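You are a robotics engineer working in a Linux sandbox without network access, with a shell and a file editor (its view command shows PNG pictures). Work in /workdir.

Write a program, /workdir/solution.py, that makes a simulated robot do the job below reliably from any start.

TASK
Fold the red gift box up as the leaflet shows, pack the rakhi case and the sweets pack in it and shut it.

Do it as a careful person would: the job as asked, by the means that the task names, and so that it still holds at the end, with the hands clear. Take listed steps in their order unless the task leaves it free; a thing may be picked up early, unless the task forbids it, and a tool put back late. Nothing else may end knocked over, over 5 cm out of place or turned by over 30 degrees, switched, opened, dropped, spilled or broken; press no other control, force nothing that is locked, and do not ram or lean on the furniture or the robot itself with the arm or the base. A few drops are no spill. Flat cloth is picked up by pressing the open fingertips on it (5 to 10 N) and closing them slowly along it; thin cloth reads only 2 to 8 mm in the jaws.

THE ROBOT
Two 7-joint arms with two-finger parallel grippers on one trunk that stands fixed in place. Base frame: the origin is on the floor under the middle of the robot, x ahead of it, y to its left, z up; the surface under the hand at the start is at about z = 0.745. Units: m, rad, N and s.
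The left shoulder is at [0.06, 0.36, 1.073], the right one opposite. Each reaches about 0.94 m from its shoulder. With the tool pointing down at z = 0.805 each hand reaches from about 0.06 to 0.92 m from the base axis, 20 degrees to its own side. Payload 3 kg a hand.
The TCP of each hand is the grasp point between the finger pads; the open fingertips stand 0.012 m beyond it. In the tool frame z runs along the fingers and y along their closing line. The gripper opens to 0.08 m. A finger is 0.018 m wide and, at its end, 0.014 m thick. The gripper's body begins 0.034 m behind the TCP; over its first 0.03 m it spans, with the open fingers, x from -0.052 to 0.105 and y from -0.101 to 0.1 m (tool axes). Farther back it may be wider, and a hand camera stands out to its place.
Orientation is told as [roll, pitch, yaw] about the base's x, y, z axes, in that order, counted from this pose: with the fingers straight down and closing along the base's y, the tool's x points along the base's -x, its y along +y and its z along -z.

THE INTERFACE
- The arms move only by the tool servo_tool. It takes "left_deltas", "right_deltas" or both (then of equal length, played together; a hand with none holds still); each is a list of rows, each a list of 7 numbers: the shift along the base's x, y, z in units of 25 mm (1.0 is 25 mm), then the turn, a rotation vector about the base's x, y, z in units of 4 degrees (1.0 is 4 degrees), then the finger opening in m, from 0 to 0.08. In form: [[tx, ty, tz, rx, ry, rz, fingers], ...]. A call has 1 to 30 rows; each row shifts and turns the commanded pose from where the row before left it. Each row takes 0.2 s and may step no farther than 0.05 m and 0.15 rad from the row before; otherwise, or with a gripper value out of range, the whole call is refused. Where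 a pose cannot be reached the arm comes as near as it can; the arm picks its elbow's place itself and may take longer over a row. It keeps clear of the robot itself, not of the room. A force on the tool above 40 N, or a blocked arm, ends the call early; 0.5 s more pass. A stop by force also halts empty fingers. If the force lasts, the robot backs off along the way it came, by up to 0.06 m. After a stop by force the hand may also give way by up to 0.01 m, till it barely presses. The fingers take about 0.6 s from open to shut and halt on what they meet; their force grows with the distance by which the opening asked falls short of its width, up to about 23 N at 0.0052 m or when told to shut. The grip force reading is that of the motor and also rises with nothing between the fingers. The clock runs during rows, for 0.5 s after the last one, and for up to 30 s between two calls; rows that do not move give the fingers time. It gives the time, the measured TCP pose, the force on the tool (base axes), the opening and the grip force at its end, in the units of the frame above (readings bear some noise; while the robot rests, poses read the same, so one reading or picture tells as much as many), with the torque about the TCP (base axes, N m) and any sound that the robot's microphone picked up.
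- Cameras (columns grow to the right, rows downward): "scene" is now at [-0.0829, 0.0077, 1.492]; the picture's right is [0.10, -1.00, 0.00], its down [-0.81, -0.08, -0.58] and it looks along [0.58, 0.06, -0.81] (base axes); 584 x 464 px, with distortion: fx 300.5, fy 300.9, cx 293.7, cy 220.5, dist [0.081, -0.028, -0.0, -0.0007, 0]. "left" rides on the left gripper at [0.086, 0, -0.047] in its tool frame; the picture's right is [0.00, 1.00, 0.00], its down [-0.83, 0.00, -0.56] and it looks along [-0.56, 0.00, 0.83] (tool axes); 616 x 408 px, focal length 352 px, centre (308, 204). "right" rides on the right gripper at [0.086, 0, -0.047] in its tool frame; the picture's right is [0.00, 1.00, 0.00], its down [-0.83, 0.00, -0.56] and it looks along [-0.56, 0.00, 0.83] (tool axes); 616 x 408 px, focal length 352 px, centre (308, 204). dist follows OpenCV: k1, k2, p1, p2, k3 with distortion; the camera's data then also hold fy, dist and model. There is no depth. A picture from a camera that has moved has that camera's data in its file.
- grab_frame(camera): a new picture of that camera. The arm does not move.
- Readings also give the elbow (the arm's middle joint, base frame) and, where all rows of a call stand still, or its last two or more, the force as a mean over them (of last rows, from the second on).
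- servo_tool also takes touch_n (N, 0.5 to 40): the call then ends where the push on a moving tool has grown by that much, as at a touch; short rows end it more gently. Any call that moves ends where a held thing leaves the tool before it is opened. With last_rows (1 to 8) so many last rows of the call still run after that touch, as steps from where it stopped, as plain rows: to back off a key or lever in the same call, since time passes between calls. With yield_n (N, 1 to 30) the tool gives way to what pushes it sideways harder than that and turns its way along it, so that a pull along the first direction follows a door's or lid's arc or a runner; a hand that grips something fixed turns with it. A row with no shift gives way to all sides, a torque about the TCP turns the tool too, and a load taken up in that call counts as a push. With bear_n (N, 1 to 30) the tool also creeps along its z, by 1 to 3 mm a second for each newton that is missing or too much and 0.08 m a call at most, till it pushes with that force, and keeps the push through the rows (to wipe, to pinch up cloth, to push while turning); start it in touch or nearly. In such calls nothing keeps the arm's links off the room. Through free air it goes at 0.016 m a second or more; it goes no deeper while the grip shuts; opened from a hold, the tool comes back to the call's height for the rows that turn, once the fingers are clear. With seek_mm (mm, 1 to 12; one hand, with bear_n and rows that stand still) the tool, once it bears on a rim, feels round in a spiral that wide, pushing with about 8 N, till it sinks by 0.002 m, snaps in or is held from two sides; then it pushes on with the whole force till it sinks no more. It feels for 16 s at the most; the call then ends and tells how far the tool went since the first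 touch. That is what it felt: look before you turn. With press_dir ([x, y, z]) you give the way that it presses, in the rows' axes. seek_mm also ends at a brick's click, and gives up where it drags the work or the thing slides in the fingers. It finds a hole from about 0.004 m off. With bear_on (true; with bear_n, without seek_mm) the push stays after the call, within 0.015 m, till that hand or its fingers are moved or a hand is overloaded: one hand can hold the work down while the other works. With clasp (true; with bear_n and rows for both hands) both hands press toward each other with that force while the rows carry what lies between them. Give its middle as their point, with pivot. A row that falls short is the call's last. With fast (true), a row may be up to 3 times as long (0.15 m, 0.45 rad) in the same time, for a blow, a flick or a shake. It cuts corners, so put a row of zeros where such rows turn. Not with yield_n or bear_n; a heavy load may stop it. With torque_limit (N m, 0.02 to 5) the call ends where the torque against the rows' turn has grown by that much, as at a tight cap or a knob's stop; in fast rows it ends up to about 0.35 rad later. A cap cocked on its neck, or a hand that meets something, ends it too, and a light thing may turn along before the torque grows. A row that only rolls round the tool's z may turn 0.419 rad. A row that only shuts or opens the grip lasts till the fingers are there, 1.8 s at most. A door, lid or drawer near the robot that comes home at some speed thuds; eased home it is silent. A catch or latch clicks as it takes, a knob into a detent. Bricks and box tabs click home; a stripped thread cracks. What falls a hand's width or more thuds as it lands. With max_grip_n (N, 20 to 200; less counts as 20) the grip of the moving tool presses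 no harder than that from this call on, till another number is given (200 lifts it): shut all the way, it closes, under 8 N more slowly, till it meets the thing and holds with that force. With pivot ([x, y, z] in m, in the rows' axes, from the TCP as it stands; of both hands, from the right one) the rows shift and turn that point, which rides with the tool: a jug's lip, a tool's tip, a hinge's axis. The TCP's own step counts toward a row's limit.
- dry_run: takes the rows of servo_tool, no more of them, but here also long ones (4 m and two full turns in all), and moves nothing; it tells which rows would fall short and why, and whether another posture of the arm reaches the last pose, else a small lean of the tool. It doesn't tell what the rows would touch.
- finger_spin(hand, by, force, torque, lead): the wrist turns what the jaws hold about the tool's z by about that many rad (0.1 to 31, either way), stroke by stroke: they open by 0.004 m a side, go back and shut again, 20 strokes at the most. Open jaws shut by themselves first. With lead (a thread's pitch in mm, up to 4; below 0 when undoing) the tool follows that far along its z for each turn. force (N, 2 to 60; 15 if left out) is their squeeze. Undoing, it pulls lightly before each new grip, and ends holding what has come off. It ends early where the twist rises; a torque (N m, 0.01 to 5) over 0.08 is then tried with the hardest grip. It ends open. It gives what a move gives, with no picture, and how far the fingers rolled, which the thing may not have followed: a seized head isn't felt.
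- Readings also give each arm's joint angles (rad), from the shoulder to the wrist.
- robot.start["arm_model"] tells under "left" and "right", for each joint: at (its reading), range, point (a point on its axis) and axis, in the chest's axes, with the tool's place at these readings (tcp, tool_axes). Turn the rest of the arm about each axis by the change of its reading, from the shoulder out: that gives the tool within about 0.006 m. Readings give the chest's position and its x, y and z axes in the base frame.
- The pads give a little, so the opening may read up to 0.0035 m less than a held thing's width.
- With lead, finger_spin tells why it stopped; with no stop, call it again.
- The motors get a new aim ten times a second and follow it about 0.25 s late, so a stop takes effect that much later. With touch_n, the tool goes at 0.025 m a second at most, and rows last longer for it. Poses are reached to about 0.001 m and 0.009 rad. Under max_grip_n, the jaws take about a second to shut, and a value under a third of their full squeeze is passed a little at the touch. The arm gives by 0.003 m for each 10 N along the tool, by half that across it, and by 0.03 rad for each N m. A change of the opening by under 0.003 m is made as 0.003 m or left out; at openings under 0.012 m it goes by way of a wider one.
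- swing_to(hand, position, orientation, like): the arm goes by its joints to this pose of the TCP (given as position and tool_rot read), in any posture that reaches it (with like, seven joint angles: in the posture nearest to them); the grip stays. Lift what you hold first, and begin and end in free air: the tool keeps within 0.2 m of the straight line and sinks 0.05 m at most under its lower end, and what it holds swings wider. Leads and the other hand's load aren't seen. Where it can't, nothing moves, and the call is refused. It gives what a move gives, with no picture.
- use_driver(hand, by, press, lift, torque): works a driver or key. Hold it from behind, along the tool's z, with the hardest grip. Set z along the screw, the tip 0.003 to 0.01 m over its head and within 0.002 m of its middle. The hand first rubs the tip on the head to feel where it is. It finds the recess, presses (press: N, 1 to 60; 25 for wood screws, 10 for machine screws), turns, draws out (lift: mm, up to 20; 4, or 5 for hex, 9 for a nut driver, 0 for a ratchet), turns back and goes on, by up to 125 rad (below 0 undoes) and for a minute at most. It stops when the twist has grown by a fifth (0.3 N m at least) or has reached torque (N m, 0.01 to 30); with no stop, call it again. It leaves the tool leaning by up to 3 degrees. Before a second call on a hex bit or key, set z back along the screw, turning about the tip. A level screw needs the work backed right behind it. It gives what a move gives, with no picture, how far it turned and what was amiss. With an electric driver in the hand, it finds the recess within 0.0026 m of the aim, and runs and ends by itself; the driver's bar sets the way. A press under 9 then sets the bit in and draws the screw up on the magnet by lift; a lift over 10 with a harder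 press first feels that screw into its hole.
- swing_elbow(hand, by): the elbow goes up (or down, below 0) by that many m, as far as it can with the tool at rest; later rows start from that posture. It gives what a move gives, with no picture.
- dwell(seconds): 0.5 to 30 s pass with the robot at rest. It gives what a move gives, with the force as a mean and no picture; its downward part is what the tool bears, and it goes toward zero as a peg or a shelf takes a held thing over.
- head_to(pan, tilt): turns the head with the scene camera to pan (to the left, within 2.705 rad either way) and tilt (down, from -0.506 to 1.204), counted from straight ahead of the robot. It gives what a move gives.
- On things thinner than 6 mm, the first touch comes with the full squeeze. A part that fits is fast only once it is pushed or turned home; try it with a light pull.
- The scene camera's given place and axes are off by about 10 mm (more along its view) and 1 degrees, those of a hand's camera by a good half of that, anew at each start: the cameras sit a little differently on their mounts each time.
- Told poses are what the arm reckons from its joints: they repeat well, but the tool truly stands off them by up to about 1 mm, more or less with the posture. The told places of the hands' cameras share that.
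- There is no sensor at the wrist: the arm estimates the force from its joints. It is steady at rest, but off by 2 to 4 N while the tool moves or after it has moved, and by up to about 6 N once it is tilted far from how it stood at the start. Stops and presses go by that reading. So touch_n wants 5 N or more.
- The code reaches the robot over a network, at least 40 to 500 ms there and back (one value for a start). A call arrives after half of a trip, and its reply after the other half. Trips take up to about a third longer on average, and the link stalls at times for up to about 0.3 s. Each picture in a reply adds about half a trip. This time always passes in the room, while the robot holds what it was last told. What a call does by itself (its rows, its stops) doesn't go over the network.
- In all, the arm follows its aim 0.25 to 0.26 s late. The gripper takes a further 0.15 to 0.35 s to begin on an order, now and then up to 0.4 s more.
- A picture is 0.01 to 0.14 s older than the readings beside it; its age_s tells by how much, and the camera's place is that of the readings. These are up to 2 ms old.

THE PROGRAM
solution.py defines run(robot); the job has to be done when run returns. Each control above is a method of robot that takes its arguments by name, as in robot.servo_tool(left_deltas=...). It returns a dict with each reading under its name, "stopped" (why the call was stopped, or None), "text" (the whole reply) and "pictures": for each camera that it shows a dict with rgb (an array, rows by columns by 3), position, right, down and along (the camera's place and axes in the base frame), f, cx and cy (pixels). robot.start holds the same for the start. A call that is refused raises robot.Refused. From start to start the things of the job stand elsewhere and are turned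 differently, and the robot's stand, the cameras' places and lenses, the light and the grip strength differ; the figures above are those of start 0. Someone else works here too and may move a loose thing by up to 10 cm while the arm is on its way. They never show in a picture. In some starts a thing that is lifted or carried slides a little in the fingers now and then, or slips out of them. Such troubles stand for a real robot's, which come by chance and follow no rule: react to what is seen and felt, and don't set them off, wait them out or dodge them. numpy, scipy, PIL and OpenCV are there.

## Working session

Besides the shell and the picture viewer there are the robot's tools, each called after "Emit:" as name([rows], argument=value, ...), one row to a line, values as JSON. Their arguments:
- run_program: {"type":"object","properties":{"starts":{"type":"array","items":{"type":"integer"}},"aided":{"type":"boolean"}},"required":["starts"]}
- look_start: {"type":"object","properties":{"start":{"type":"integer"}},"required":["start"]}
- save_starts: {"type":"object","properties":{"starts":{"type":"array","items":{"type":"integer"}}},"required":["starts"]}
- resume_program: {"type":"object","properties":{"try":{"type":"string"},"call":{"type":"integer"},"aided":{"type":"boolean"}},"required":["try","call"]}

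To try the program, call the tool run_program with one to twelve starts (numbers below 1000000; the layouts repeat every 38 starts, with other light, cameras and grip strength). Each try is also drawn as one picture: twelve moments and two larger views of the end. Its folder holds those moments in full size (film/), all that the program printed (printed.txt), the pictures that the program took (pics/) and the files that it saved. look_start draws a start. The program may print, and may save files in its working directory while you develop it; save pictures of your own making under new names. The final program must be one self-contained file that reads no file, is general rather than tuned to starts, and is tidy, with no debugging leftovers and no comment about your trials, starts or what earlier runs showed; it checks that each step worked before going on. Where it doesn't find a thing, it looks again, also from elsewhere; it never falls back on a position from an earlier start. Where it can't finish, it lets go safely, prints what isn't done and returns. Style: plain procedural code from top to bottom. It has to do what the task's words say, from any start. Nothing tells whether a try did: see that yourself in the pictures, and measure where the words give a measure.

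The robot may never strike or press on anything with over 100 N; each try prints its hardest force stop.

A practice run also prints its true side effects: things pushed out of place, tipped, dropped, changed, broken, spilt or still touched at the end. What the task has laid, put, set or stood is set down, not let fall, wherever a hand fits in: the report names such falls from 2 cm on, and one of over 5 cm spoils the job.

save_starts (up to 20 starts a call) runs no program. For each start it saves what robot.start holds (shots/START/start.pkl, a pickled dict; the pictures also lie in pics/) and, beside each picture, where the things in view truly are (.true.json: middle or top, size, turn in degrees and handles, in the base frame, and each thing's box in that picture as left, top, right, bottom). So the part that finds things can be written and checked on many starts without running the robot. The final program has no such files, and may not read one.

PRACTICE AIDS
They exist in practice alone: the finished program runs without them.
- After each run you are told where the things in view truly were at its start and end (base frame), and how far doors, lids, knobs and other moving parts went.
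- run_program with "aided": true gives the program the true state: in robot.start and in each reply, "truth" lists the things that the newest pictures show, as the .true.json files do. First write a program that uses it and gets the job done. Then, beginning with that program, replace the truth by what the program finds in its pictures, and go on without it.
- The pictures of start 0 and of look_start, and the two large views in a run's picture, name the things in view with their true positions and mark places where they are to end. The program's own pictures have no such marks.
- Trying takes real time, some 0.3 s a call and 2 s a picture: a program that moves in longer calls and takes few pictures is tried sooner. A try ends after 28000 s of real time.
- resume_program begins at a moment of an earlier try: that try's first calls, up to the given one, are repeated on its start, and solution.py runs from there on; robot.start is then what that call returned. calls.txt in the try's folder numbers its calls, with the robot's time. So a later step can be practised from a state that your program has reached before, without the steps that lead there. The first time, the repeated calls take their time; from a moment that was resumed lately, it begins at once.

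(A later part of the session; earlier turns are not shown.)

```bash
cd /workdir && cat src/a_head.py src/c_motion.py
```

```text
"""Folds the red gift box as its leaflet shows, packs the rakhi case and the sweets in it and shuts it.

Lengths are in mm and angles in degrees. The box frame has its origin on the table under the middle of
the box's floor: u to the right as seen from the front wall, v toward the lid, z up.
A pose of a hand is (place of the TCP, tool axes, finger opening), in the base frame.
"""
from contextlib import suppress
from itertools import product

import cv2
import numpy as np
from scipy.optimize import least_squares, minimize
from scipy.spatial.transform import Rotation

TABLE = 745.0
CARD = 3.0
WALL = 45.1
LID = 143.2
TIP = 12.4
FINGER_HALF_WIDTH = 9.0
FINGER_THICKNESS = 13.2
X, Y, Z = np.eye(3)
BACK_CREASE = np.array([0, 76.5, CARD / 2])
LEFT, RIGHT = -1, 1
NAME = {LEFT: "left", RIGHT: "right"}
CAMERAS = ("scene", "left", "right")

# The flat blank, panel by panel: parent, outline (anticlockwise, the crease to the parent first) and
# the outline's edges that are creases. The panels of the right half are mirrored to the left.
MIDDLE_PANELS = {
    "floor": (None, [(-81.5, -76.5), (81.5, -76.5), (81.5, 76.5), (-81.5, 76.5)], (0, 1, 2, 3)),
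    "front wall": ("floor", [(82.5, -76.5), (-82.5, -76.5), (-82.5, -121.6), (82.5, -121.6)], (0, 2)),
    "wall top": ("front wall", [(78.6, -121.6), (-78.6, -121.6), (-78.6, -128.3), (78.6, -128.3)], (0, 2)),
    "inner wall": ("wall top", [(78.6, -128.3), (-78.6, -128.3), (-75.8, -171.8), (75.8, -171.8)], (0, 2)),
    "back wall": ("floor", [(-81.3, 76.5), (81.3, 76.5), (81.3, 121.6), (-81.3, 121.6)], (0, 2)),
    "lid": ("back wall", [(-77, 121.6), (77, 121.6), (77, 264.8), (-77, 264.8)], (0, 1, 2, 3)),
    "flap": ("lid", [(-71.9, 264.8), (71.9, 264.8), (60.5, 300.4), (-60.5, 300.4)], (0,)),
}
RIGHT_PANELS = {
    "side": ("floor", [(81.5, 73), (81.5, -73), (126.5, -73), (126.5, 73)], (0, 1, 3)),
    "front ear": ("side", [(124.5, -73), (85, -73), (85, -132.4), (114.6, -132.4), (124.5, -112)], (0,)),
    "back ear": ("side", [(85, 73), (124.5, 73), (124.5, 105), (114.6, 125), (85, 125)], (0,)),
    "tab": ("inner wall", [(63, -171.8), (27, -171.8), (28, -174.7), (62, -174.7)], (0,)),
    "wing": ("lid", [(77, 257.5), (77, 127), (87, 129.8), (100.5, 143), (113.9, 167), (113.9, 243)], (0,)),
}
PANELS = {name: (parent, np.array(outline, float), creases) for name, (parent, outline, creases) in MIDDLE_PANELS.items()}
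for part, (parent, outline, creases) in RIGHT_PANELS.items():
    mirrored = [outline[(1 - i) % len(outline)] for i in range(len(outline))]
    PANELS["right " + part] = ("right side" if parent == "side" else parent, np.array(outline, float), creases)
    PANELS["left " + part] = ("left side" if parent == "side" else parent, np.array(mirrored, float) * (-1, 1),
                              tuple(-i % len(outline) for i in creases))
PACKS = {"rakhi case": (120.0, 42.0, 18.0), "sweets pack": (90.0, 50.0, 18.0)}
OWNER = {"rakhi case": LEFT, "sweets pack": RIGHT}
SEAT = {"rakhi case": -10.0, "sweets pack": 37.0}
PACK_GRIP = 6.0
POSE = {"x": 50.0, "y": 50.0, "yaw": 20.0}

TRAVEL_HEIGHT = 190.0
REACH = 785.0
STIFFNESS = 2.6

# Opposite notches in the blank's outline that take a fingertip each: u, v and the direction of the hand's camera.
NOTCHES = (((117, 140, 0), (-117, 140, 180)), ((117, 140, 0), (-93, -143, -90)), ((93, -143, -90), (-117, 140, 180)))
# Sweeping an ear: its angle, the angle of its side, and the fingertips' distance from its crease and their height.
EAR_SWEEP = ((-60, -20, 0, 45, 68, 105, 130, 155, 175), (78, 82, 85, 88, 88, 82, 80, 79, 79),
             (42, 48, 55, 46, 39, 26, 30, 25, 21), (20, 20, 20, 21, 24, 35, 36, 35, 35))
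# Rolling the front: v and z of the finger's leading edge, and the hand's lean; then v, z and opening of the jaws.
FRONT_ROLL = ((-190, 25, 5), (-184, 7, 5), (-175, 8, 5), (-163, 14, 7), (-155, 26, 9), (-145, 40, 12), (-130, 55, 15),
              (-112, 68, 15), (-95, 78, 15), (-75, 81, 12), (-60, 82, 9), (-44, 71, 3), (-33, 53, 0), (-33, 44, 0),
              (-35, 38, 0), (-38, 32, 0), (-41, 26, 0))
FRONT_SQUEEZE = ((-71, 8, 40), (-68, 7, 34), (-66, 7, 28), (-68, 7, 22), (-71, 7, 16), (-73, 7, 12.5))
# Rolling a front that has sprung open: v and z of the edge of the finger behind the wall, and the hand's lean.
FRONT_REROLL = ((-128, 62, 30), (-124, 30, 30), (-106, 31, 30), (-92, 37, 30), (-79, 39, 30), (-79, 37, 15), (-80, 32, 0),
                (-86, 26, 0), (-88, 16, 0))
# Bringing the lid over: the angles of the back wall and the lid, the finger's distance from their crease, and its lean.
LID_SWING = ((30, 0, 130, 30), (40, 0, 130, 30), (52, 1, 130, 30), (64, 3, 128, 30), (76, 5, 126, 32), (88, 8, 122, 36),
             (90, 18, 108, 40), (90, 28, 90, 40), (90, 36, 80, 40), (90, 46, 78, 36))

# What has been measured: the box's x, y and yaw, the angle of each crease, whether the box has rocked back onto its
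# open lid, how many tabs have clicked home, the table's edge, and the offsets of each camera on its mount and of its arm.
known = {}
white = {}    # each camera's colour of the pale table
aim = {}      # the pose that each hand was last told
reading = {}  # the robot's last readings


def turn(axis, angle):
    return Rotation.from_rotvec(np.radians(angle) * np.asarray(axis, float)).as_matrix()


def unit(angle):
    return np.array([np.cos(np.radians(angle)), np.sin(np.radians(angle))])


def wrapped(angle):
    return (angle + 180) % 360 - 180


# ---------------------------------------------------------------- moving

def in_base(u, v, z):
    return turn(Z, known["yaw"]) @ (u, v, z) + (known["x"], known["y"], TABLE)


def in_box(point):
    return (point - (known["x"], known["y"], TABLE)) @ turn(Z, known["yaw"])


def upright(camera):
    """Tool axes with the fingers straight down and the hand's camera standing out in this direction."""
    return turn(Z, camera) @ np.diag([1.0, -1.0, -1.0])


def over(x, y, z, camera, opening=80):
    """The pose with the fingertips at height z over this place on the table."""
    return np.array([x, y, TABLE + z + TIP]), upright(camera), opening


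def pose(u, v, z, camera, opening=0, toward=0, lean=0, edge=0):
    """The pose with the fingertips at this point of the box frame and the hand's top leaning toward a direction.

    The point meant lies on the fingertips' end face, by edge from their middle in that direction."""
    direction = np.append(unit(known["yaw"] + toward), 0)
    tilt = turn(np.cross(Z, direction), lean)
    axes = tilt @ upright(known["yaw"] + camera)
    return in_base(u, v, z) - edge * tilt @ direction - TIP * axes[:, 2], axes, opening


def shifted(start, u=0, v=0, z=0, opening=None):
    return start[0] + turn(Z, known["yaw"]) @ (u, v, z), start[1], start[2] if opening is None else opening


def swung(start, point, toward, angle):
    """The pose after tipping toward a direction about a level axis through this point of the box frame."""
    tilt, centre = turn(np.cross(Z, np.append(unit(known["yaw"] + toward), 0)), angle), in_base(*point)
    return centre + tilt @ (start[0] - centre), tilt @ start[1], start[2]


def outward(hand):
    """The direction in the box frame that points to this hand's own side while the lid lies away from the robot."""
    return 90 - 90 * hand


def arm_offset(hand):
    return np.array([known[NAME[hand], i] for i in (6, 7, 8)])


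def measured(hand):
    axes = Rotation.from_euler("xyz", reading[NAME[hand] + "_tool_rot"]).as_matrix() @ upright(180)
    return 1000 * np.array(reading[NAME[hand] + "_position"]) + arm_offset(hand), axes


def width(hand):
    return float(np.clip(1000 * reading[NAME[hand] + "_gripper_width"], 0, 80))


def move(robot, paths, step=40, swing=8, rest=0, touch=None, loose=False):
    """Takes the hands together through their poses, at step mm and swing degrees a row, and holds for rest rows.

    Returns whether a touch of so many newtons ended the move or, with loose, a thing that gave way in the jaws.
    Any other stop is an error."""
    rows, now = {hand: [] for hand in paths}, {hand: aim[hand] for hand in paths}
    for index in range(max(map(len, paths.values()))):
        goals = {hand: path[min(index, len(path) - 1)] for hand, path in paths.items()}
        shifts = {hand: goals[hand][0] - now[hand][0] for hand in paths}
        turns = {hand: Rotation.from_matrix(goals[hand][1] @ now[hand][1].T).as_rotvec(degrees=True) for hand in paths}
        count = max(1, *(int(np.ceil(max(np.linalg.norm(shifts[hand]) / step, np.linalg.norm(turns[hand]) / swing))) for hand in paths))
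        for hand in paths:
            rows[hand] += [[*(shifts[hand] / count / 25).tolist(), *(turns[hand] / count / 4).tolist(), goals[hand][2] / 1000]] * count
        now = goals
    for hand in paths:
        rows[hand] += [[0.0] * 6 + rows[hand][-1][6:]] * rest
    options = {} if touch is None else {"touch_n": touch}
    for first in range(0, max(map(len, rows.values())), 30):
        reading.update(robot.servo_tool(**{NAME[hand] + "_deltas": rows[hand][first:first + 30] for hand in paths}, **options))
        known["clicks"] += reading["text"].count("click")
        stop = reading["stopped"] or ""
        if stop or "out of reach" in reading["text"]:
            for hand in aim if stop else paths:
                aim[hand] = (*measured(hand), rows[hand][min(first + 29, len(rows[hand]) - 1)][6] * 1000 if hand in paths else aim[hand][2])
            if "as was asked" in stop or (loose and "left the tool" in stop):
                return True
            raise RuntimeError(stop or "a hand could not reach its place")
    aim.update(now)
    return False


def glide(robot, paths, step=20):
    """Moves through free air and takes the hands' readings as their new aim, so that small errors do not add up."""
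    move(robot, paths, step=step)
    for hand in paths:
        aim[hand] = (*measured(hand), aim[hand][2])


def wait(robot, seconds):
    reading.update(robot.dwell(seconds=seconds))


def jaws(robot, hand, opening):
    move(robot, {hand: [shifted(aim[hand], opening=opening)]}, rest=3, loose=True)


def wrist_turn(hand, axes):
    """The camera's direction, counted so that the wrist can go straight from one such value to another."""
    middle = 180 + 70 * hand
    return middle + wrapped(np.degrees(np.arctan2(axes[1, 0], axes[0, 0])) - middle)


def from_shoulder(hand, place):
    return place[:2] - (60, -360 * hand)


def raised(hand, start):
    """The pose at a safe height over this one, drawn in if the arm does not reach there."""
    out = from_shoulder(hand, start[0])
    place = start[0][:2] - out * max(1 - REACH / np.linalg.norm(out), 0)
    return np.append(place, max(start[0][2], TABLE + TRAVEL_HEIGHT + TIP)), *start[1:]


def travel(robot, goals):
    """Takes the hands straight up, across at a safe height and down to their goals."""
    paths = {}
    for hand, goal in goals.items():
        start = aim[hand]
        high = raised(hand, start), raised(hand, goal)
        halfway = (high[0][0] + high[1][0]) / 2, upright((wrist_turn(hand, start[1]) + wrist_turn(hand, goal[1])) / 2), goal[2]
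        paths[hand] = [high[0], halfway, high[1], goal]
    glide(robot, paths, step=45)
    for hand, goal in goals.items():
        if goal[0][2] > TABLE + 240:
            settle_elbow(robot, hand)


def settle_elbow(robot, hand):
    """Brings a wandering elbow back over the line from shoulder to hand, away from the walls."""
    joints = reading[NAME[hand] + "_joint angles"]
    if abs(joints[2]) > 0.35:
        place, axes, _ = aim[hand]
        with suppress(robot.Refused):
            reading.update(robot.swing_to(hand=NAME[hand], position=((place - arm_offset(hand)) / 1000).tolist(),
                                          orientation=Rotation.from_matrix(axes @ upright(180).T).as_euler("xyz").tolist(),
                                          like=[joints[0] + joints[2], joints[1], 0, joints[3], 0, joints[5], joints[6]]))
            aim[hand] = (*measured(hand), aim[hand][2])


def aside(hand):
    return over(500, -300 * hand, 290, 180 + 90 * hand)


def lookout(hand, v):
    """Where this hand's camera sees the box from its own side, with this part of the box in the middle."""
    x, y, _ = in_base(0, v, 0)
    return over(min(x, 640), y - 140 * hand, 240, 180 + 90 * hand)


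def press(robot, hand, force):
    """From a light touch, presses down so hard. The arm gives forward as it does, which is allowed for."""
    depth = force / STIFFNESS
    move(robot, {hand: [(aim[hand][0] - (0.3 * depth, 0, depth), *aim[hand][1:])]}, step=3, rest=1)


def lift_off(robot, hand):
    """Takes the load off a pressing hand slowly and raises it clear of the box."""
    start = measured(hand)[0], *aim[hand][1:]
    move(robot, {hand: [shifted(start, z=8)]}, step=4)
    move(robot, {hand: [shifted(start, z=max(TABLE + TRAVEL_HEIGHT - start[0][2], 10))]}, step=25)


def let_go(robot):
    """Opens what is gripped and takes both hands up and to their sides."""
    for hand in NAME:
        aim[hand] = (*measured(hand), min(width(hand) + 14 * (width(hand) > 2), 80))
    with suppress(RuntimeError):
        move(robot, {hand: [aim[hand]] for hand in NAME}, rest=3)
        move(robot, {hand: [shifted(aim[hand], z=25)] for hand in NAME}, step=6)
    travel(robot, {hand: aside(hand) for hand in NAME})


# ---------------------------------------------------------------- keeping track of the box

def survey(robot, *changed, v=50):
    """Measures the box with the hands' cameras. If it is not where it was, the head's camera looks for it."""
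    rests = (known["rocked"], 1 - known["rocked"]) if known["back wall"] > 15 else (0,)
    for attempt in range(3):
        travel(robot, {hand: lookout(hand, v) for hand in NAME})
        views = [snap(robot, name) for name in NAME.values()]
        fits = []
        for shifted_away, rocked in product((False, True), rests):
            state = {**known, "rocked": rocked}
            fits.append(locate(views, search(views, state, PANELS, 50, 14) if shifted_away else state, changed))
            if fits[-1][0] > 0.8:
                break
        share, state = max(fits, key=lambda found: found[0])
        if share > (0.72, 0.65, 0.55)[attempt]:
            known.update(state)
            return
        travel(robot, {hand: aside(hand) for hand in NAME})
        known.update(search([snap(robot, camera) for camera in CAMERAS], known, PANELS, 150, 40 + 70 * attempt))
    raise RuntimeError("the box does not look as it should")


def glance(robot, hand):
    """Refines the box's pose from where this hand hovers, and makes sure that the box is still there."""
    views = [snap(robot, NAME[hand])]
    state = fit(views, known, {"x": 1.5, "y": 1.5, "yaw": 0.4}, reaches=(12, 6, 3))
    found, expected = agreement(views, state, reach=4)
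    if expected >= 25:
        if found < 0.35 * expected:
            raise RuntimeError("the box has moved")
        known.update({key: state[key] for key in POSE})


def approach(robot, hand, goal, height=90):
    """Brings the hand to this height over the pose goal and glances at the box. An idle hand makes way."""
    goals = {hand: shifted(goal, z=height)}
    if aim[-hand][0][2] > TABLE + TRAVEL_HEIGHT - 10:
        goals[-hand] = aside(-hand)
    travel(robot, goals)
    glance(robot, hand)


def pin(robot, hand, goal, force=27):
    """Holds the box down on the table with this hand's fingertips; goal() gives their pose."""
    approach(robot, hand, goal())
    glide(robot, {hand: [shifted(goal(), z=12)]})
    move(robot, {hand: [goal()]}, step=4)
    press(robot, hand, force)


def backed(goal, distance):
    return goal[0] - distance * goal[1][:, 2], *goal[1:]


def pinch(robot, hand, goal, thickness):
    """Takes a standing wall of the box between the jaws; goal() gives their pose."""
    approach(robot, hand, backed(goal(), 50), 40)
    glide(robot, {hand: [backed(goal(), 45)]})
    if move(robot, {hand: [backed(goal(), 12)]}, step=5, touch=9):
        raise RuntimeError("a finger came down on the wall")
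    move(robot, {hand: [goal()]}, step=8)
    jaws(robot, hand, 0)
    if not thickness - 2.5 < width(hand) < thickness + 4:
        raise RuntimeError("the wall is not between the jaws")


def release(robot, hand):
    jaws(robot, hand, width(hand) + 16)
    move(robot, {hand: [shifted(aim[hand], z=60)]}, step=15)


def tip_box(robot, hand, hinge, toward, top):
    """Tips the gripped box about a crease whose panel stays on the table, which bends that crease, and sets it
    down again. If the other hand holds the panel, it leaves as the crease goes slack."""
    start = aim[hand]

    def swing(last, **options):
        first = np.degrees(Rotation.from_matrix(aim[hand][1] @ start[1].T).magnitude())
        angles = np.linspace(first, last, int(abs(last - first) / 4) + 2)[1:]
        move(robot, {hand: [swung(start, hinge, toward, angle) for angle in angles]}, **options)

    with suppress(RuntimeError):
        swing(top, step=15, rest=12)
        swing(0.6 * top, step=15)
    if aim[-hand][0][2] < TABLE + 50:
        lift_off(robot, -hand)
    swing(4, step=15)
    swing(0, step=4, touch=12)
```

```bash
cd /workdir && cat src/e_run.py dev/x1.py dev/mk.py
```

```text
# ---------------------------------------------------------------- the job

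def bring_back(robot):
    """Slides a box that has been moved back to its place, in the way that its shape allows."""
    side = RIGHT if known["right side"] > known["left side"] - 15 else LEFT
    wall = NAME[side] + " side"
    if known["front wall"] > 84:
        place_box(robot, -90)
    elif known[wall] < 60:
        square_up(robot)
    else:
        pinch(robot, side, lambda: swung(pose(81.5 * side, 0, 15, 90, 30), (81.5 * side, 0, CARD / 2), outward(side), 90 - known[wall]), CARD)
        slide(robot, (side,), (0, 0), work_place(), wrapped(-90 - known["yaw"]))
        release(robot, side)
        survey(robot, span(wall, 60, 100))


def recover(robot, step, shapes):
    """After trouble in a step: lets go, measures the box again and puts right what has been moved."""
    let_go(robot)
    if step is look_around:
        return
    survey(robot, *shapes)
    if step not in (clear_table, square_up, shut_lid) and not in_place(35, 10):
        bring_back(robot)


# Each step with the shapes in which it may leave the box if it breaks off.
STEPS = [
    ("finding the blank", look_around, []),
    ("making room", clear_table, []),
    ("laying the blank straight", square_up, []),
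    ("raising the sides", raise_sides, spans("side", 0, 105) + spans("ear", -45, 10)),
    ("turning the ears in", turn_ears_in, spans("side", 60, 100) + spans("ear", -45, 115)),
    ("rolling the front wall", roll_front, [front_shapes()] + spans("side", 65, 95)),
    ("creasing the lid", crease_lid, lid_shapes() + spans(("wing", "flap"), 0, 35)),
    ("raising the back wall", raise_back, lid_shapes()),
    ("folding the wings", fold_wings, lid_shapes() + spans("wing", 0, 115)),
    ("folding the flap", fold_flap, lid_shapes() + spans("flap", 0, 115)),
    ("packing the gifts", pack_all, lid_shapes()),
    ("shutting the lid", shut_lid, [shut_shapes()]),
]


def run(robot):
    reading.update(robot.start)
    known.update({name: 0.0 for name in PANELS}, x=0.0, y=0.0, yaw=0.0, rocked=0, clicks=0)
    known.update({(camera, i): 0.0 for camera in CAMERAS for i in range(9)})
    for hand in NAME:
        aim[hand] = (*measured(hand), width(hand))
    for index, (what, step, shapes) in enumerate(STEPS):
        for attempt in range(4):
            try:
                if attempt:
                    recover(robot, step, shapes)
                step(robot)
                break
            except (RuntimeError, robot.Refused) as trouble:
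                print(f"Trouble while {what}: {trouble}.")
        else:
            print("Not done:", ", ".join(name for name, _, _ in STEPS[index:]) + ".")
            with suppress(RuntimeError, robot.Refused):
                let_go(robot)
            return
    print("The box is folded, packed and shut.")

def _exp(robot):
    global FRONT_SQUEEZE
    if not known.get('did'):
        known['did']=1
        crease_front(robot); full=FRONT_SQUEEZE; FRONT_SQUEEZE=full[:3]
        roll_over(robot); FRONT_SQUEEZE=full
        raise RuntimeError('deliberate')
    roll_front(robot)
"""mk.py [first last rundir-prefix] [-v a,b]  -> solution.py with dev hook;  mk.py final -> plain"""
import sys,glob
a=sys.argv[1:]; V=[]
if '-v' in a: i=a.index('-v'); V=a[i+1].split(','); a=a[:i]
MF=5
if '-f' in a: i=a.index('-f'); MF=int(a[i+1]); a=a[:i]+a[i+2:]
NTH=0
if '-n' in a: i=a.index('-n'); NTH=int(a[i+1]); a=a[:i]+a[i+2:]
XF=None
if '-x' in a: i=a.index('-x'); XF=a[i+1]; a=a[:i]+a[i+2:]
src=''.join(open(f).read() for f in sorted(glob.glob('/workdir/src/?_*.py')))
if a!=['final']:
    first,last=(int(a[0]),int(a[1])) if a else (0,99); res=None
    if first:
        d=glob.glob('/workdir/runs/'+a[2]+'*')[0]; res=[eval(l)[1] for l in open(d+'/states.txt') if eval(l)[0]==first][NTH]; print('resume',d.split('/')[-1],'call',res[3])
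    src+=f'\n\nFIRST,LAST,VERBOSE,MAXFAIL={first},{last},{V},{MF}\nRESUME={res!r}\n'+open('/workdir/dev/hook.py').read()
if XF: src+=open('/workdir/dev/'+XF).read()+'\nSTEPS[FIRST]=("exp",_exp,STEPS[FIRST][2])\n'
compile(src,'solution.py','exec'); open('/workdir/solution.py','w').write(src)
```

```bash
cd /workdir && sed -n 1,300p src/d_steps.py
```

```text
# ---------------------------------------------------------------- getting ready

def look_around(robot):
    """Finds the blank and the table's edge and, from many views of the blank, how each camera sits on its mount."""
    for attempt in range(3):
        reading.update(robot.head_to(pan=(0, 0.25, -0.25)[attempt], tilt=0.95))
        travel(robot, {hand: aside(hand) for hand in NAME})
        views = [snap(robot, "scene")]
        rough = find_blank(views[0])
        if rough is None:
            continue
        known.update({key: rough[key] for key in POSE})
        x, y, _ = in_base(0, 60, 0)
        close = []
        for hand in NAME:
            for camera in (180 + 10 * hand, 180 + 90 * hand, 180 + 160 * hand):
                for group, out, height in ((views, 165 * unit(camera), 250), (close, 40 * unit(camera), 100)):
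                    travel(robot, {hand: over(min(x + out[0], 620), y + out[1], height, camera)})
                    group.append(snap(robot, NAME[hand]))
            travel(robot, {hand: aside(hand)})
        free = {**POSE, **mount_errors(*CAMERAS)}
        state = fit(views, search(views[1:], known, PANELS, 60, 10), free, reaches=(24, 16, 10, 6, 4))
        state = fit(views + close, state, free, reaches=(10, 6, 4, 3, 2))
        if all(found > 0.45 * expected for found, expected in (agreement([view], state) for view in views)):
            known.update(state)
            known["edge"] = find_table_edge(views[0])
            if known["edge"] is not None:
                return
    raise RuntimeError("the blank or the table's edge cannot be found")


def seek_pack(robot, hand, name):
    """Looks for a pack on the table with the head's camera and then with the hands'."""
    travel(robot, {side: aside(side) for side in NAME})
    for camera in ("scene", NAME[hand], NAME[-hand]):
        place = find_pack(snap(robot, camera), name)
        if place is not None:
            return place
    for x, y in ((380, 420), (560, 420), (560, 150), (380, 150)):
        travel(robot, {hand: over(x, -y * hand, 290, 180 + 90 * hand)})
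        place = find_pack(snap(robot, NAME[hand]), name)
        if place is not None:
            return place
    raise RuntimeError(f"the {name} cannot be found")


def pick(robot, hand, name, place=None):
    """Grips a pack across its width, gently, and raises it just off the table."""
    across = PACKS[name][1]
    for attempt in range(6):
        place = seek_pack(robot, hand, name) if place is None else place
        middle = 180 + 45 * hand
        camera = middle + wrapped(2 * (place[2] - middle)) / 2
        back = (35, 90, -15)[attempt % 3] * unit(camera)
        travel(robot, {hand: over(place[0] + back[0], place[1] + back[1], 110, camera)})
        place = find_pack(snap(robot, NAME[hand]), name)
        if place is None:
            continue
        camera += wrapped(2 * (place[2] - camera)) / 2
        move(robot, {hand: [over(place[0], place[1], (60, 100)[attempt % 2], camera)]}, step=20)
        again = find_pack(snap(robot, NAME[hand]), name)
        if again is None or np.linalg.norm(again[:2] - place[:2]) > 6:
            place = again
            continue
        glide(robot, {hand: [over(place[0], place[1], 30, camera)]}, step=10)
        if not move(robot, {hand: [over(place[0], place[1], PACK_GRIP, camera)]}, step=5, touch=8):
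            jaws(robot, hand, across - 4)
            if holds(hand, name):
                move(robot, {hand: [shifted(aim[hand], z=8)]}, step=4)
                return
        jaws(robot, hand, 80)
        place = None
    raise RuntimeError(f"the {name} cannot be gripped")


def holds(hand, name):
    return PACKS[name][1] - 3.2 < width(hand) < PACKS[name][1] + 3


def carry(robot, hand, name, path):
    """Carries a pack along a path; tells whether it is still in the jaws."""
    move(robot, {hand: [(place, axes, PACKS[name][1] - 4) for place, axes, _ in path]}, step=14, swing=5, loose=True)
    return holds(hand, name)


def set_down(robot, hand, height):
    """Lowers a pack till it bears on something, at most to this height; returns how far above that it stands."""
    place, axes, opening = aim[hand]
    goal = TABLE + height + PACK_GRIP + TIP
    move(robot, {hand: [(np.append(place[:2], goal - 0.5), axes, opening)]}, step=4, touch=8, loose=True)
    return aim[hand][0][2] - goal


def clear_table(robot):
    """Sets each pack down far out on its own side, unless it lies there already."""
    for name, hand in OWNER.items():
        for attempt in range(5):
            place = seek_pack(robot, hand, name)
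            spot = (max(known["edge"] + 120, 440), -375 * hand)
            if -hand * place[1] > 345 and place[0] < spot[0] + 70:
                break
            pick(robot, hand, name, place)
            if carry(robot, hand, name, [over(*spot, PACK_GRIP + 8, 180)]):
                set_down(robot, hand, 0)
            jaws(robot, hand, 80)
        else:
            raise RuntimeError(f"the {name} cannot be moved out of the way")


def work_place(yaw=-90):
    """Where the floor's middle is to lie. Once the front is locked, the lid lies away (yaw -90) or to the right (-180)."""
    if yaw == -180:
        return np.array([max(known["edge"] + 125, 440), 60])
    return np.array([max(known["edge"] + 90, 400) if known["front wall"] > 84 else max(known["edge"] + 165, 460), 0])


def in_place(shift, angle):
    return abs(wrapped(known["yaw"] + 90)) < angle and np.linalg.norm((known["x"], known["y"]) - work_place()) < shift


def plan_slide(goal):
    """The notch for each hand and the turn that bring the blank farthest toward its place, with the arms in reach
    and side by side all the way."""
    start, wanted = in_base(0, 55, 0)[:2], wrapped(-90 - known["yaw"])

    def room(notches, angle, share):
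        spots = {hand: start + share * (goal - start) + (turn(Z, known["yaw"] + share * angle) @ (u, v - 55, 0))[:2]
                 for hand, (u, v, _) in notches.items()}
        reaches = [np.linalg.norm(from_shoulder(hand, spot)) for hand, spot in spots.items()]
        return min(spots[LEFT][1] - spots[RIGHT][1] - 150, REACH - max(reaches), min(reaches) - 300)

    plans = [(dict(zip(hands, pair)), angle) for pair in NOTCHES for hands in ((LEFT, RIGHT), (RIGHT, LEFT))
             for angle in np.linspace(wanted, 0, 13)]
    rooms = [min(room(*plan, share) for share in (0, 0.25, 0.5, 0.75, 1)) for plan in plans]
    return plans[int(np.argmax([abs(angle) + (0.05 if space > 0 else 20) * space for (_, angle), space in zip(plans, rooms)]))]


def square_up(robot):
    """Slides the blank till it lies straight ahead, lid away, steering it by two opposite notches of its outline."""
    goal = work_place() + (55, 0)
    for attempt in range(7):
        if in_place(16, 5):
            return
        notches, angle = plan_slide(goal)

        def fingers(z, gap):
            return {hand: shifted(pose(u, v, z, camera), gap * np.sign(u), gap * np.sign(v)) for hand, (u, v, camera) in notches.items()}

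        travel(robot, fingers(90, 3))
        glance(robot, RIGHT)
        glide(robot, {hand: [fingers(12, 3)[hand]] for hand in NAME})
        move(robot, {hand: [fingers(1.3, 3)[hand], fingers(1.3, 0)[hand]] for hand in NAME}, step=4)
        slide(robot, NAME, (0, 55), goal, angle)
        move(robot, {hand: [shifted(aim[hand], z=10)] for hand in NAME}, step=4)
        survey(robot)
    raise RuntimeError("the blank does not slide into place")


# ---------------------------------------------------------------- folding the tray

def crease_side(robot, side):
    """Gives a side its first bend: one hand holds it down, and a rubber pad lifts the blank by its other edge."""
    other = NAME[-side] + " side"
    pin(robot, side, lambda: pose(99 * side, 0, CARD, outward(side), 80, outward(side), 21, FINGER_HALF_WIDTH), force=23)
    reach, rise = (163, 0) + 45 * unit(known[other])

    def lifter(angle, gap):
        out, up = (reach + gap) * unit(angle)
        return pose(side * (81.5 - out), 0, up + max(rise - 6, 0.2), -90, 50, outward(-side), 3.5, 25)

    travel(robot, {-side: shifted(lifter(0, 8), z=70)})
    glide(robot, {-side: [shifted(lifter(0, 8), z=12)]})
    move(robot, {-side: [lifter(0, 5), lifter(0, -6), lifter(0, -6)]}, step=3)
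    move(robot, {-side: [lifter(angle, -6) for angle in (0.4, 1, 2, 3, 4, 6, 8, 10, 12, 14, 16, 18, 20, 22)]}, step=8)
    wait(robot, 6)
    move(robot, {-side: [lifter(angle, -6) for angle in (20, 18, 16, 14)] + [lifter(13, -2.5)]}, step=6)
    lift_off(robot, side)
    survey(robot, span("left side", 0, 30), span("right side", 0, 30))


def pusher(hinge, out, length, angle):
    """Shut fingertips behind a panel of this length that has risen by this angle. Its crease passes through hinge,
    and flat it pointed in the direction out. While it is low they lean in under its edge and bear against it."""
    lean = np.interp(angle, (12, 30, 150, 178), (10, 19, 19, 8))
    overlap = np.interp(angle, (20, 30, 75), (4, 4.5, 9))
    squeeze = np.interp(angle, (10, 15, 30, 75), (2, 3, 3, 0))
    if angle < 90 - lean:
        tip = (length - squeeze) * unit(angle) - overlap * unit(90 - lean)
    else:
        tip = (length - overlap) * unit(angle)
    reach, height = tip + CARD / 2 * (unit(angle - 90) + (0, 1))
    return pose(*(hinge + reach * unit(out)), max(height, 18 * np.sin(np.radians(lean))), out, 0, out, lean, -FINGER_HALF_WIDTH)


def fold(robot, hand, hinge, out, length, start, top):
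    """Folds a panel from the angle start to the angle top and holds it there, as card springs back by nearly half."""
    first = max(start - 25, 10)
    angles = [first] + [angle for angle in (15, 20, 30, 45, 60, 75, 90, 105, 120, 135, 150, 165) if first < angle < top] + [top]
    approach(robot, hand, shifted(pusher(hinge, out, length, first), *(8 * unit(out))))
    path = [pusher(hinge, out, length, angle) for angle in angles]
    glide(robot, {hand: [shifted(path[0], *(8 * unit(out)), 12)]})
    move(robot, {hand: [shifted(path[0], *(6 * unit(out)))]}, step=4)
    move(robot, {hand: path}, step=6)
    wait(robot, 7)
    move(robot, {hand: [pusher(hinge, out, length, angle) for angle in np.linspace(top, 0.42 * top, 7)[1:]]}, step=12)
    move(robot, {hand: [shifted(aim[hand], *(15 * unit(out)), 60)]})


def hold_floor(robot, hand, u, force):
    pin(robot, hand, lambda: pose(u * hand, 0, CARD, outward(hand), 80), force)


def raise_sides(robot):
    """Leaflet step 2."""
    for attempt in range(5):
        side = RIGHT if known["right side"] <= known["left side"] else LEFT
        if known[NAME[side] + " side"] > 5.5 or known[NAME[-side] + " side"] > 30:
            break
        crease_side(robot, side)
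    for side in (RIGHT, LEFT):
        name, top = NAME[side] + " side", 146
        for attempt in range(5):
            if known[name] > 86:
                break
            if known[name] > 50:
                top = min(top + (88 - known[name]) / 0.6, 168)
            hold_floor(robot, -side, 50, 22)
            fold(robot, side, (81.5 * side, 0), outward(side), 45, known[name], top)
            lift_off(robot, -side)
            survey(robot, span(name, 0, 105), *(span(NAME[side] + ear, -45, 10) for ear in (" front ear", " back ear")))
        if known[name] < 82:
            raise RuntimeError(f"the {name} does not stay up")


def ear_pusher(side, end, angle):
    """Shut fingertips behind the front (end -1) or back (end 1) ear at this angle. As the ear crosses the floor's
    slot they slide up and toward its crease, which draws the side outward and keeps the ear from dropping in."""
    slope, radius, z = (np.interp(angle, EAR_SWEEP[0], row) for row in EAR_SWEEP[1:])
    behind = CARD / 2 + np.abs(unit(angle)) @ (FINGER_HALF_WIDTH, FINGER_THICKNESS)
    inward, along = radius * unit(90 - angle) + behind * unit(180 - angle)
    return pose(side * (80 + 41 * unit(slope)[0] - inward), end * (73 + along), z, outward(side), 0, outward(side), 10)


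def fold_ear(robot, side, end, top):
    """Sweeps an ear round its upright crease to the angle top and back."""
    start = known[f"{NAME[side]} {'front' if end < 0 else 'back'} ear"] - 25
    approach(robot, side, ear_pusher(side, end, start), 70)
    glide(robot, {side: [shifted(ear_pusher(side, end, start), z=32)]})
    move(robot, {side: [ear_pusher(side, end, angle) for angle in np.linspace(start, top, 23)]}, step=8)
    wait(robot, 2)
    back = [ear_pusher(side, end, angle) for angle in np.linspace(top, 65, 7)[1:]]
    move(robot, {side: back + [shifted(back[-1], u=12 * side, z=32), shifted(back[-1], u=60 * side, z=60)]}, step=15)


def straighten_side(robot, side):
    """Pushes a side upright again; folding its ears presses it outward."""
    path = [pusher((81.5 * side, 0), outward(side), 45, angle) for angle in (55, 70, 85, 94, 85, 70, 55)]
    travel(robot, {side: shifted(path[0], z=40)})
    move(robot, {side: path + [shifted(path[0], z=40)]}, step=8)


def turn_ears_in(robot):
    """Leaflet step 3."""
    for side in (LEFT, RIGHT):
        wall = NAME[side] + " side"
        ears = {1: NAME[side] + " back ear", -1: NAME[side] + " front ear"}
        for top in (150, 158, 166, None):
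            open_ends = [end for end in ears if known[ears[end]] < 75]
            if not open_ends or top is None:
                break
            hold_floor(robot, -side, 58, 22)
            for end in open_ends:
                fold_ear(robot, side, end, top + 10 * (end > 0))
                known.update({ears[end]: 85, wall: 80})
            straighten_side(robot, side)
            lift_off(robot, -side)
            survey(robot, span(wall, 60, 95), *(span(ear, -30, 115) for ear in ears.values()))
        if min(known[ear] for ear in ears.values()) < 72:
            raise RuntimeError(f"the {NAME[side]} ears do not stay in")


def front_shapes():
    """The shapes to try for the three panels of the front: locked, or sprung open by more or less."""
    angles = [(wall, top, inner) for wall in range(0, 66, 5) for top in range(0, 61, 15) for inner in range(0, 76, 15)
              if max(top, inner) <= 2 * wall - 30 or top == inner == 0]
    return [dict(zip(("front wall", "wall top", "inner wall"), shape)) for shape in angles + [(90, 90, 90)]]


def crease_front(robot):
    """Gives the front its first bend: it is held down while the tray is tipped toward it by a back ear."""
    pin(robot, LEFT, lambda: pose(-60, -138, CARD, 180, 33))
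    pinch(robot, RIGHT, lambda: pose(55, 74, 22, 0, 30), CARD)
    tip_box(robot, RIGHT, (0, -76.5, CARD / 2), -90, 35)
    release(robot, RIGHT)
    survey(robot, front_shapes(), v=0)


def roll_over(robot):
    """One finger raises the front wall and rolls the rest over its top; the jaws then close on both walls."""
    for side in NAME:
```

```bash
cd /workdir && sed -n 301,600p src/d_steps.py
```

```text
        if known[NAME[side] + " side"] < 85:
            pin(robot, -side, lambda: pose(-58 * side, 85, CARD, outward(-side), 80), force=22)
            straighten_side(robot, side)
            lift_off(robot, -side)
    pin(robot, LEFT, lambda: pose(-66, 85, CARD, 180, 80, 180, 12, FINGER_HALF_WIDTH))
    stages, edge = (FRONT_REROLL, 20) if known["wall top"] + known["inner wall"] > 75 else (FRONT_ROLL, -20 - FINGER_THICKNESS)

    def path():
        return [pose(60, v, z, 0, 40, -90, lean, edge) for v, z, lean in stages]

    approach(robot, RIGHT, path()[0], 70)
    glide(robot, {RIGHT: path()[:1]})
    move(robot, {RIGHT: path()[1:]}, step=5)
    for v, z, opening in FRONT_SQUEEZE:
        move(robot, {RIGHT: [pose(60, v, z, 0, opening)]}, step=4, rest=2, loose=True)
    lift_off(robot, LEFT)


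def press_tabs_home(robot):
    """With both walls between the right hand's jaws, the left hand presses on their top."""
    top = pose(-58, -72, 50, 180)
    glide(robot, {LEFT: [shifted(top, z=80), shifted(top, z=12)]})
    move(robot, {LEFT: [top]}, step=4)
    press(robot, LEFT, 15)
    jaws(robot, RIGHT, 0)
    jaws(robot, RIGHT, 14)
    press(robot, LEFT, 12)
    release(robot, RIGHT)
    lift_off(robot, LEFT)


def roll_front(robot):
    """Leaflet steps 4 to 6. The front is locked when it stands upright and both tabs have been heard to click."""
    for attempt in range(6):
        if known["front wall"] > 84 and known["clicks"] >= (2 if attempt < 4 else 0):
            return
        if known["front wall"] < 10:
            crease_front(robot)
            continue
        if known["front wall"] > 84:
            pinch(robot, RIGHT, lambda: pose(60, -73, 7, 0, 32), 9.7)
            jaws(robot, RIGHT, 12.5)
            travel(robot, {LEFT: pose(-80, -72, 150, 180)})
        else:
            known["clicks"] = 0
            roll_over(robot)
        press_tabs_home(robot)
        survey(robot, front_shapes(), *spans("side", 65, 95), v=0)
    raise RuntimeError("the front wall does not lock")


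# ---------------------------------------------------------------- folding the lid

def hold_front(robot, hand, u=45, z=26):
    """Grips the front wall, and sets the tray down on its floor if it has rocked back."""
    def grip(angle):
        return swung(pose(u * hand, -73.2, z, outward(hand), 32), BACK_CREASE, 90, angle)

    rock = known["rocked"] * known["back wall"]
    pinch(robot, hand, lambda: grip(rock), 9.7)
    if rock:
        move(robot, {hand: [shifted(grip(angle), opening=0) for angle in np.linspace(rock, 0, 10)]}, step=12, rest=2)
        known["rocked"] = 0


def face_lid(robot, yaw):
    """Slides the box, which the right hand holds, to where it is worked at this yaw."""
    slide(robot, (RIGHT,), (0, 0), work_place(yaw), wrapped(yaw - known["yaw"]))


def lid_shapes():
    return [span("back wall", 0, 60), span("lid", -5, 15)]


def place_box(robot, yaw, raise_lid=False):
    """Turns the box to this yaw. With raise_lid it is first tipped onto its back wall, after which the lid stands open."""
    hold_front(robot, RIGHT, 40, 9 if raise_lid else 26)
    if raise_lid:
        face_lid(robot, -180)
        tip_box(robot, RIGHT, BACK_CREASE, 90, 88)
    face_lid(robot, yaw)
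    release(robot, RIGHT)
    survey(robot, *lid_shapes(), v=100)


def crease_lid(robot):
    """Gives the wings and the flap their first bends: each is held down while the tray is tipped toward it."""
    place_box(robot, -90)
    for name, hand, spot, hinge, toward, top in (
            ("right wing", RIGHT, (89, 205, CARD, 0, 40), (83, 0, 0), 0, 40),
            ("flap", RIGHT, (58, 277, CARD, 90, 0, 0, 14, FINGER_THICKNESS), (0, 264.8, CARD / 2), 90, 30),
            ("left wing", LEFT, (-89, 205, CARD, 180, 40), (-83, 0, 0), 180, 40)):
        for attempt in range(3):
            if known[name] > 9:
                break
            hold_front(robot, -hand, 60, 20)
            pin(robot, hand, lambda: pose(*spot), force=22)
            tip_box(robot, -hand, hinge, toward, top + 4 * attempt)
            release(robot, -hand)
            survey(robot, span(name, 0, 35), v=150)
        if known[name] < 7:
            raise RuntimeError(f"the {name} takes no bend")


def raise_back(robot):
    """Leaflet step 7."""
    for attempt in range(3):
        place_box(robot, -90, raise_lid=True)
        if known["back wall"] > 25:
            return
    raise RuntimeError("the back wall does not rise")


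def pin_lid(robot, hand, u, v, camera):
    """Presses the open lid down on the table; the tray rocks up as it goes."""
    slope = 0 if known["rocked"] else known["back wall"] + known["lid"]
    approach(robot, hand, pose(u, v, CARD, camera, 60), 150)
    path = [pose(u, 76.5 + (v - 76.5) * unit(angle)[0], CARD + (v - 40) * unit(angle)[1], camera, 60)
            for angle in np.linspace(slope + 10, 0, 12)]
    glide(robot, {hand: path[:1]})
    move(robot, {hand: path[1:]}, step=6)
    known["rocked"] = 1
    press(robot, hand, 26)


def fold_on_lid(robot, name, hand, spot, hinge, out, least, wanted, top):
    """Folds a wing or the flap, farther each time, till it stays at least so far up. The other hand holds the lid."""
    for attempt in range(4):
        if known[name] >= least:
            return
        if known[name] > 0.4 * top:
            top = min(top + (wanted - known[name]) / 0.55, 178)
        pin_lid(robot, -hand, *spot)
        fold(robot, hand, hinge, out, 36.5, known[name], top)
        move(robot, {-hand: [shifted(aim[-hand], z=14)]}, step=3)
        move(robot, {-hand: [shifted(aim[-hand], z=100)]}, step=12)
        survey(robot, *lid_shapes(), span(name, 0, 115), v=150)
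    if known[name] < least - 4:
        raise RuntimeError(f"the {name} does not stay up")


def fold_wings(robot):
    """Leaflet step 8, the wings."""
    for side in (RIGHT, LEFT):
        fold_on_lid(robot, NAME[side] + " wing", side, (-50 * side, 200, outward(-side)), (77 * side, 205), outward(side), 89, 94, 164)


def fold_flap(robot):
    """Leaflet step 8, the flap. It is left short of square, so that it springs against the front wall and holds the lid."""
    place_box(robot, -180)
    fold_on_lid(robot, "flap", RIGHT, (0, 150, -90), (0, 264.8), 90, 52, 62, 110)
    place_box(robot, -90, raise_lid=True)


# ---------------------------------------------------------------- packing and shutting

def seat_in_tray(robot, hand, name):
    """u of the middle and v of the back of a pack that lies flat on the box's floor, or None."""
    travel(robot, {hand: pose(0, SEAT[name], 115, outward(hand), 80), -hand: aside(-hand)})
    place = find_pack(snap(robot, NAME[hand]), name, CARD)
    if place is None:
        return None
    u, v, _ = in_box(np.array([place[0], place[1], TABLE]))
    half = np.abs(turn(Z, place[2] - known["yaw"])) @ PACKS[name] / 2
    return (u, v + half[1]) if abs(u) + half[0] < 76 and -64 < v - half[1] and v + half[1] < 76 else None


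def put_in_tray(robot, hand, name):
    """Carries a pack low over the table, just over a side wall, and sets it down on the box's floor.

    If it does not go down there, it is set down beside the box again."""
    length, across, _ = PACKS[name]
    beside = 110 + length / 2

    def held(u, z):
        return pose(hand * u, SEAT[name], PACK_GRIP + z, outward(hand), across - 4)

    pick(robot, hand, name)
    seated = False
    with suppress(RuntimeError):
        if carry(robot, hand, name, [held(beside + 30, 8), held(beside, 8)]):
            glance(robot, hand)
            seated = carry(robot, hand, name, [held(beside, 52), held(0, 52)]) and set_down(robot, hand, CARD) < 8
    if holds(hand, name) and not seated:
        height = 54 if aim[hand][0][2] > TABLE + 32 else 8
        if carry(robot, hand, name, [(np.append(aim[hand][0][:2], held(0, height)[0][2]), *aim[hand][1:]), held(beside + 90, height)]):
            set_down(robot, hand, 0)
    jaws(robot, hand, across + 6)
    move(robot, {hand: [shifted(aim[hand], z=50)]}, step=12)


def push_forward(robot, hand, u, back):
    """Slides the pack whose back stands at v = back toward the front wall, to make room behind it."""
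    def fingers(v, z):
        return pose(u, v + FINGER_THICKNESS, z, outward(hand))

    glide(robot, {hand: [fingers(back + 7, 100), fingers(back + 7, 35)]})
    if not move(robot, {hand: [fingers(back + 7, 9)]}, step=5, touch=8):
        move(robot, {hand: [fingers(-12, 9), fingers(-6, 9)]}, step=4)
    move(robot, {hand: [shifted(aim[hand], z=50)]}, step=12)


def pack_all(robot):
    """Lays the rakhi case along the front wall and the sweets behind it."""
    for name, hand in OWNER.items():
        for attempt in range(7):
            seat = seat_in_tray(robot, hand, name)
            if seat is None:
                put_in_tray(robot, hand, name)
            elif name == "rakhi case" and seat[1] > -4:
                push_forward(robot, hand, *seat)
            else:
                break
            survey(robot, *lid_shapes(), v=100)
            if not in_place(35, 10):
                place_box(robot, -90)
        else:
            raise RuntimeError(f"the {name} does not lie in the box")


def lid_pusher(wall, lid, distance, lean):
    """The right hand's forward finger behind the lid, at this distance from the lid's crease."""
    slope = wall + lid
    reach = LID * unit(slope) - (LID - distance) * unit(90 - lean) if slope < 90 - lean else distance * unit(slope)
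    v, z = (76.5, CARD / 2) + WALL * unit(wall) + CARD / 2 * unit(slope - 90) + reach
    return pose(0, v, z, 0, 70, 90, lean, -35 - FINGER_THICKNESS)


def lid_hook(lid, v, lean=30):
    """The right hand with one finger behind the back wall, at v, and the other on the lid, which stands at this angle."""
    slope = unit(90 - lid)
    z = max(WALL + CARD / 2 + (CARD / 2 + (76.5 - v + ahead * unit(lean)[0]) * slope[1]) / slope[0] - ahead * unit(lean)[1]
            for ahead in (70, 70 + FINGER_THICKNESS))
    return pose(0, v, z, 0, 70, 90, lean, 35)


def front_fingers(v, z):
    return pose(0, v, z, -90, 50, -90, 30, -FINGER_HALF_WIDTH)


def flap_tucker(lid, flap, distance, gap=0):
    """The left hand's fingertips in front of the flap, at this distance from its crease."""
    crease = (76.5, WALL + CARD / 2) + LID * unit(90 + lid)
    return front_fingers(*(crease + distance * unit(90 + lid + flap) + (CARD / 2 + gap) * unit(lid + flap)))


def shut_shapes():
    """The shapes to try for the back wall and the lid, from open to shut."""
    return [{"back wall": wall, "lid": lid} for wall in range(30, 91, 4) for lid in range(0, 96, 4) if lid < 2 * wall - 40]


def is_shut():
    return known["back wall"] > 80 and known["back wall"] + known["lid"] > 175


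def shut_lid(robot):
    """Leaflet step 9. The right hand brings the lid over while the left backs the box up and then tucks the flap in."""
    for attempt in range(4):
        if is_shut():
            return
        hold_front(robot, RIGHT, 40)
        face_lid(robot, -180)
        release(robot, RIGHT)
        survey(robot, shut_shapes(), span("flap", 40, 100), v=100)
        pin(robot, LEFT, lambda: pose(0, -73, WALL + CARD, -90), force=20)
        lift_off(robot, LEFT)
        travel(robot, {RIGHT: shifted(lid_pusher(*LID_SWING[0]), v=30, z=90), LEFT: front_fingers(-100, 100)})
        glance(robot, LEFT)
        glide(robot, {RIGHT: [shifted(lid_pusher(*LID_SWING[0]), v=30)], LEFT: [front_fingers(-92, 32)]})
        move(robot, {LEFT: [front_fingers(-78.5, 32)]}, step=5)
        move(robot, {RIGHT: [lid_pusher(*stage) for stage in LID_SWING]}, step=8)
        glide(robot, {LEFT: [front_fingers(-120, 35), front_fingers(-125, 65)]}, step=15)
        move(robot, {RIGHT: [lid_hook(56, 83, 32), lid_hook(64, 81), lid_hook(70, 80), lid_hook(71, 77)]}, step=5, rest=1)
        move(robot, {LEFT: [flap_tucker(71, 55, 28, 4)]}, step=10)
        move(robot, {LEFT: [flap_tucker(71, flap, 28) for flap in (65, 80, 95, 104)]}, step=4, rest=1)
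        move(robot, {RIGHT: [lid_hook(75, 77), lid_hook(78, 77)], LEFT: [flap_tucker(75, 104, 23), flap_tucker(78, 104, 17)]}, step=3, rest=1)
        move(robot, {LEFT: [shifted(aim[LEFT], v=-40, z=10)]}, step=6)
        move(robot, {RIGHT: [lid_hook(84, 78), lid_hook(90, 78)]}, step=3)
        wait(robot, 8)
        move(robot, {RIGHT: [shifted(aim[RIGHT], v=6, z=12)]}, step=3)
        move(robot, {RIGHT: [shifted(aim[RIGHT], v=40, z=30)]}, step=10)
        known["flap"] = 90
        survey(robot, shut_shapes(), v=0)
    raise RuntimeError("the lid does not stay shut")
```

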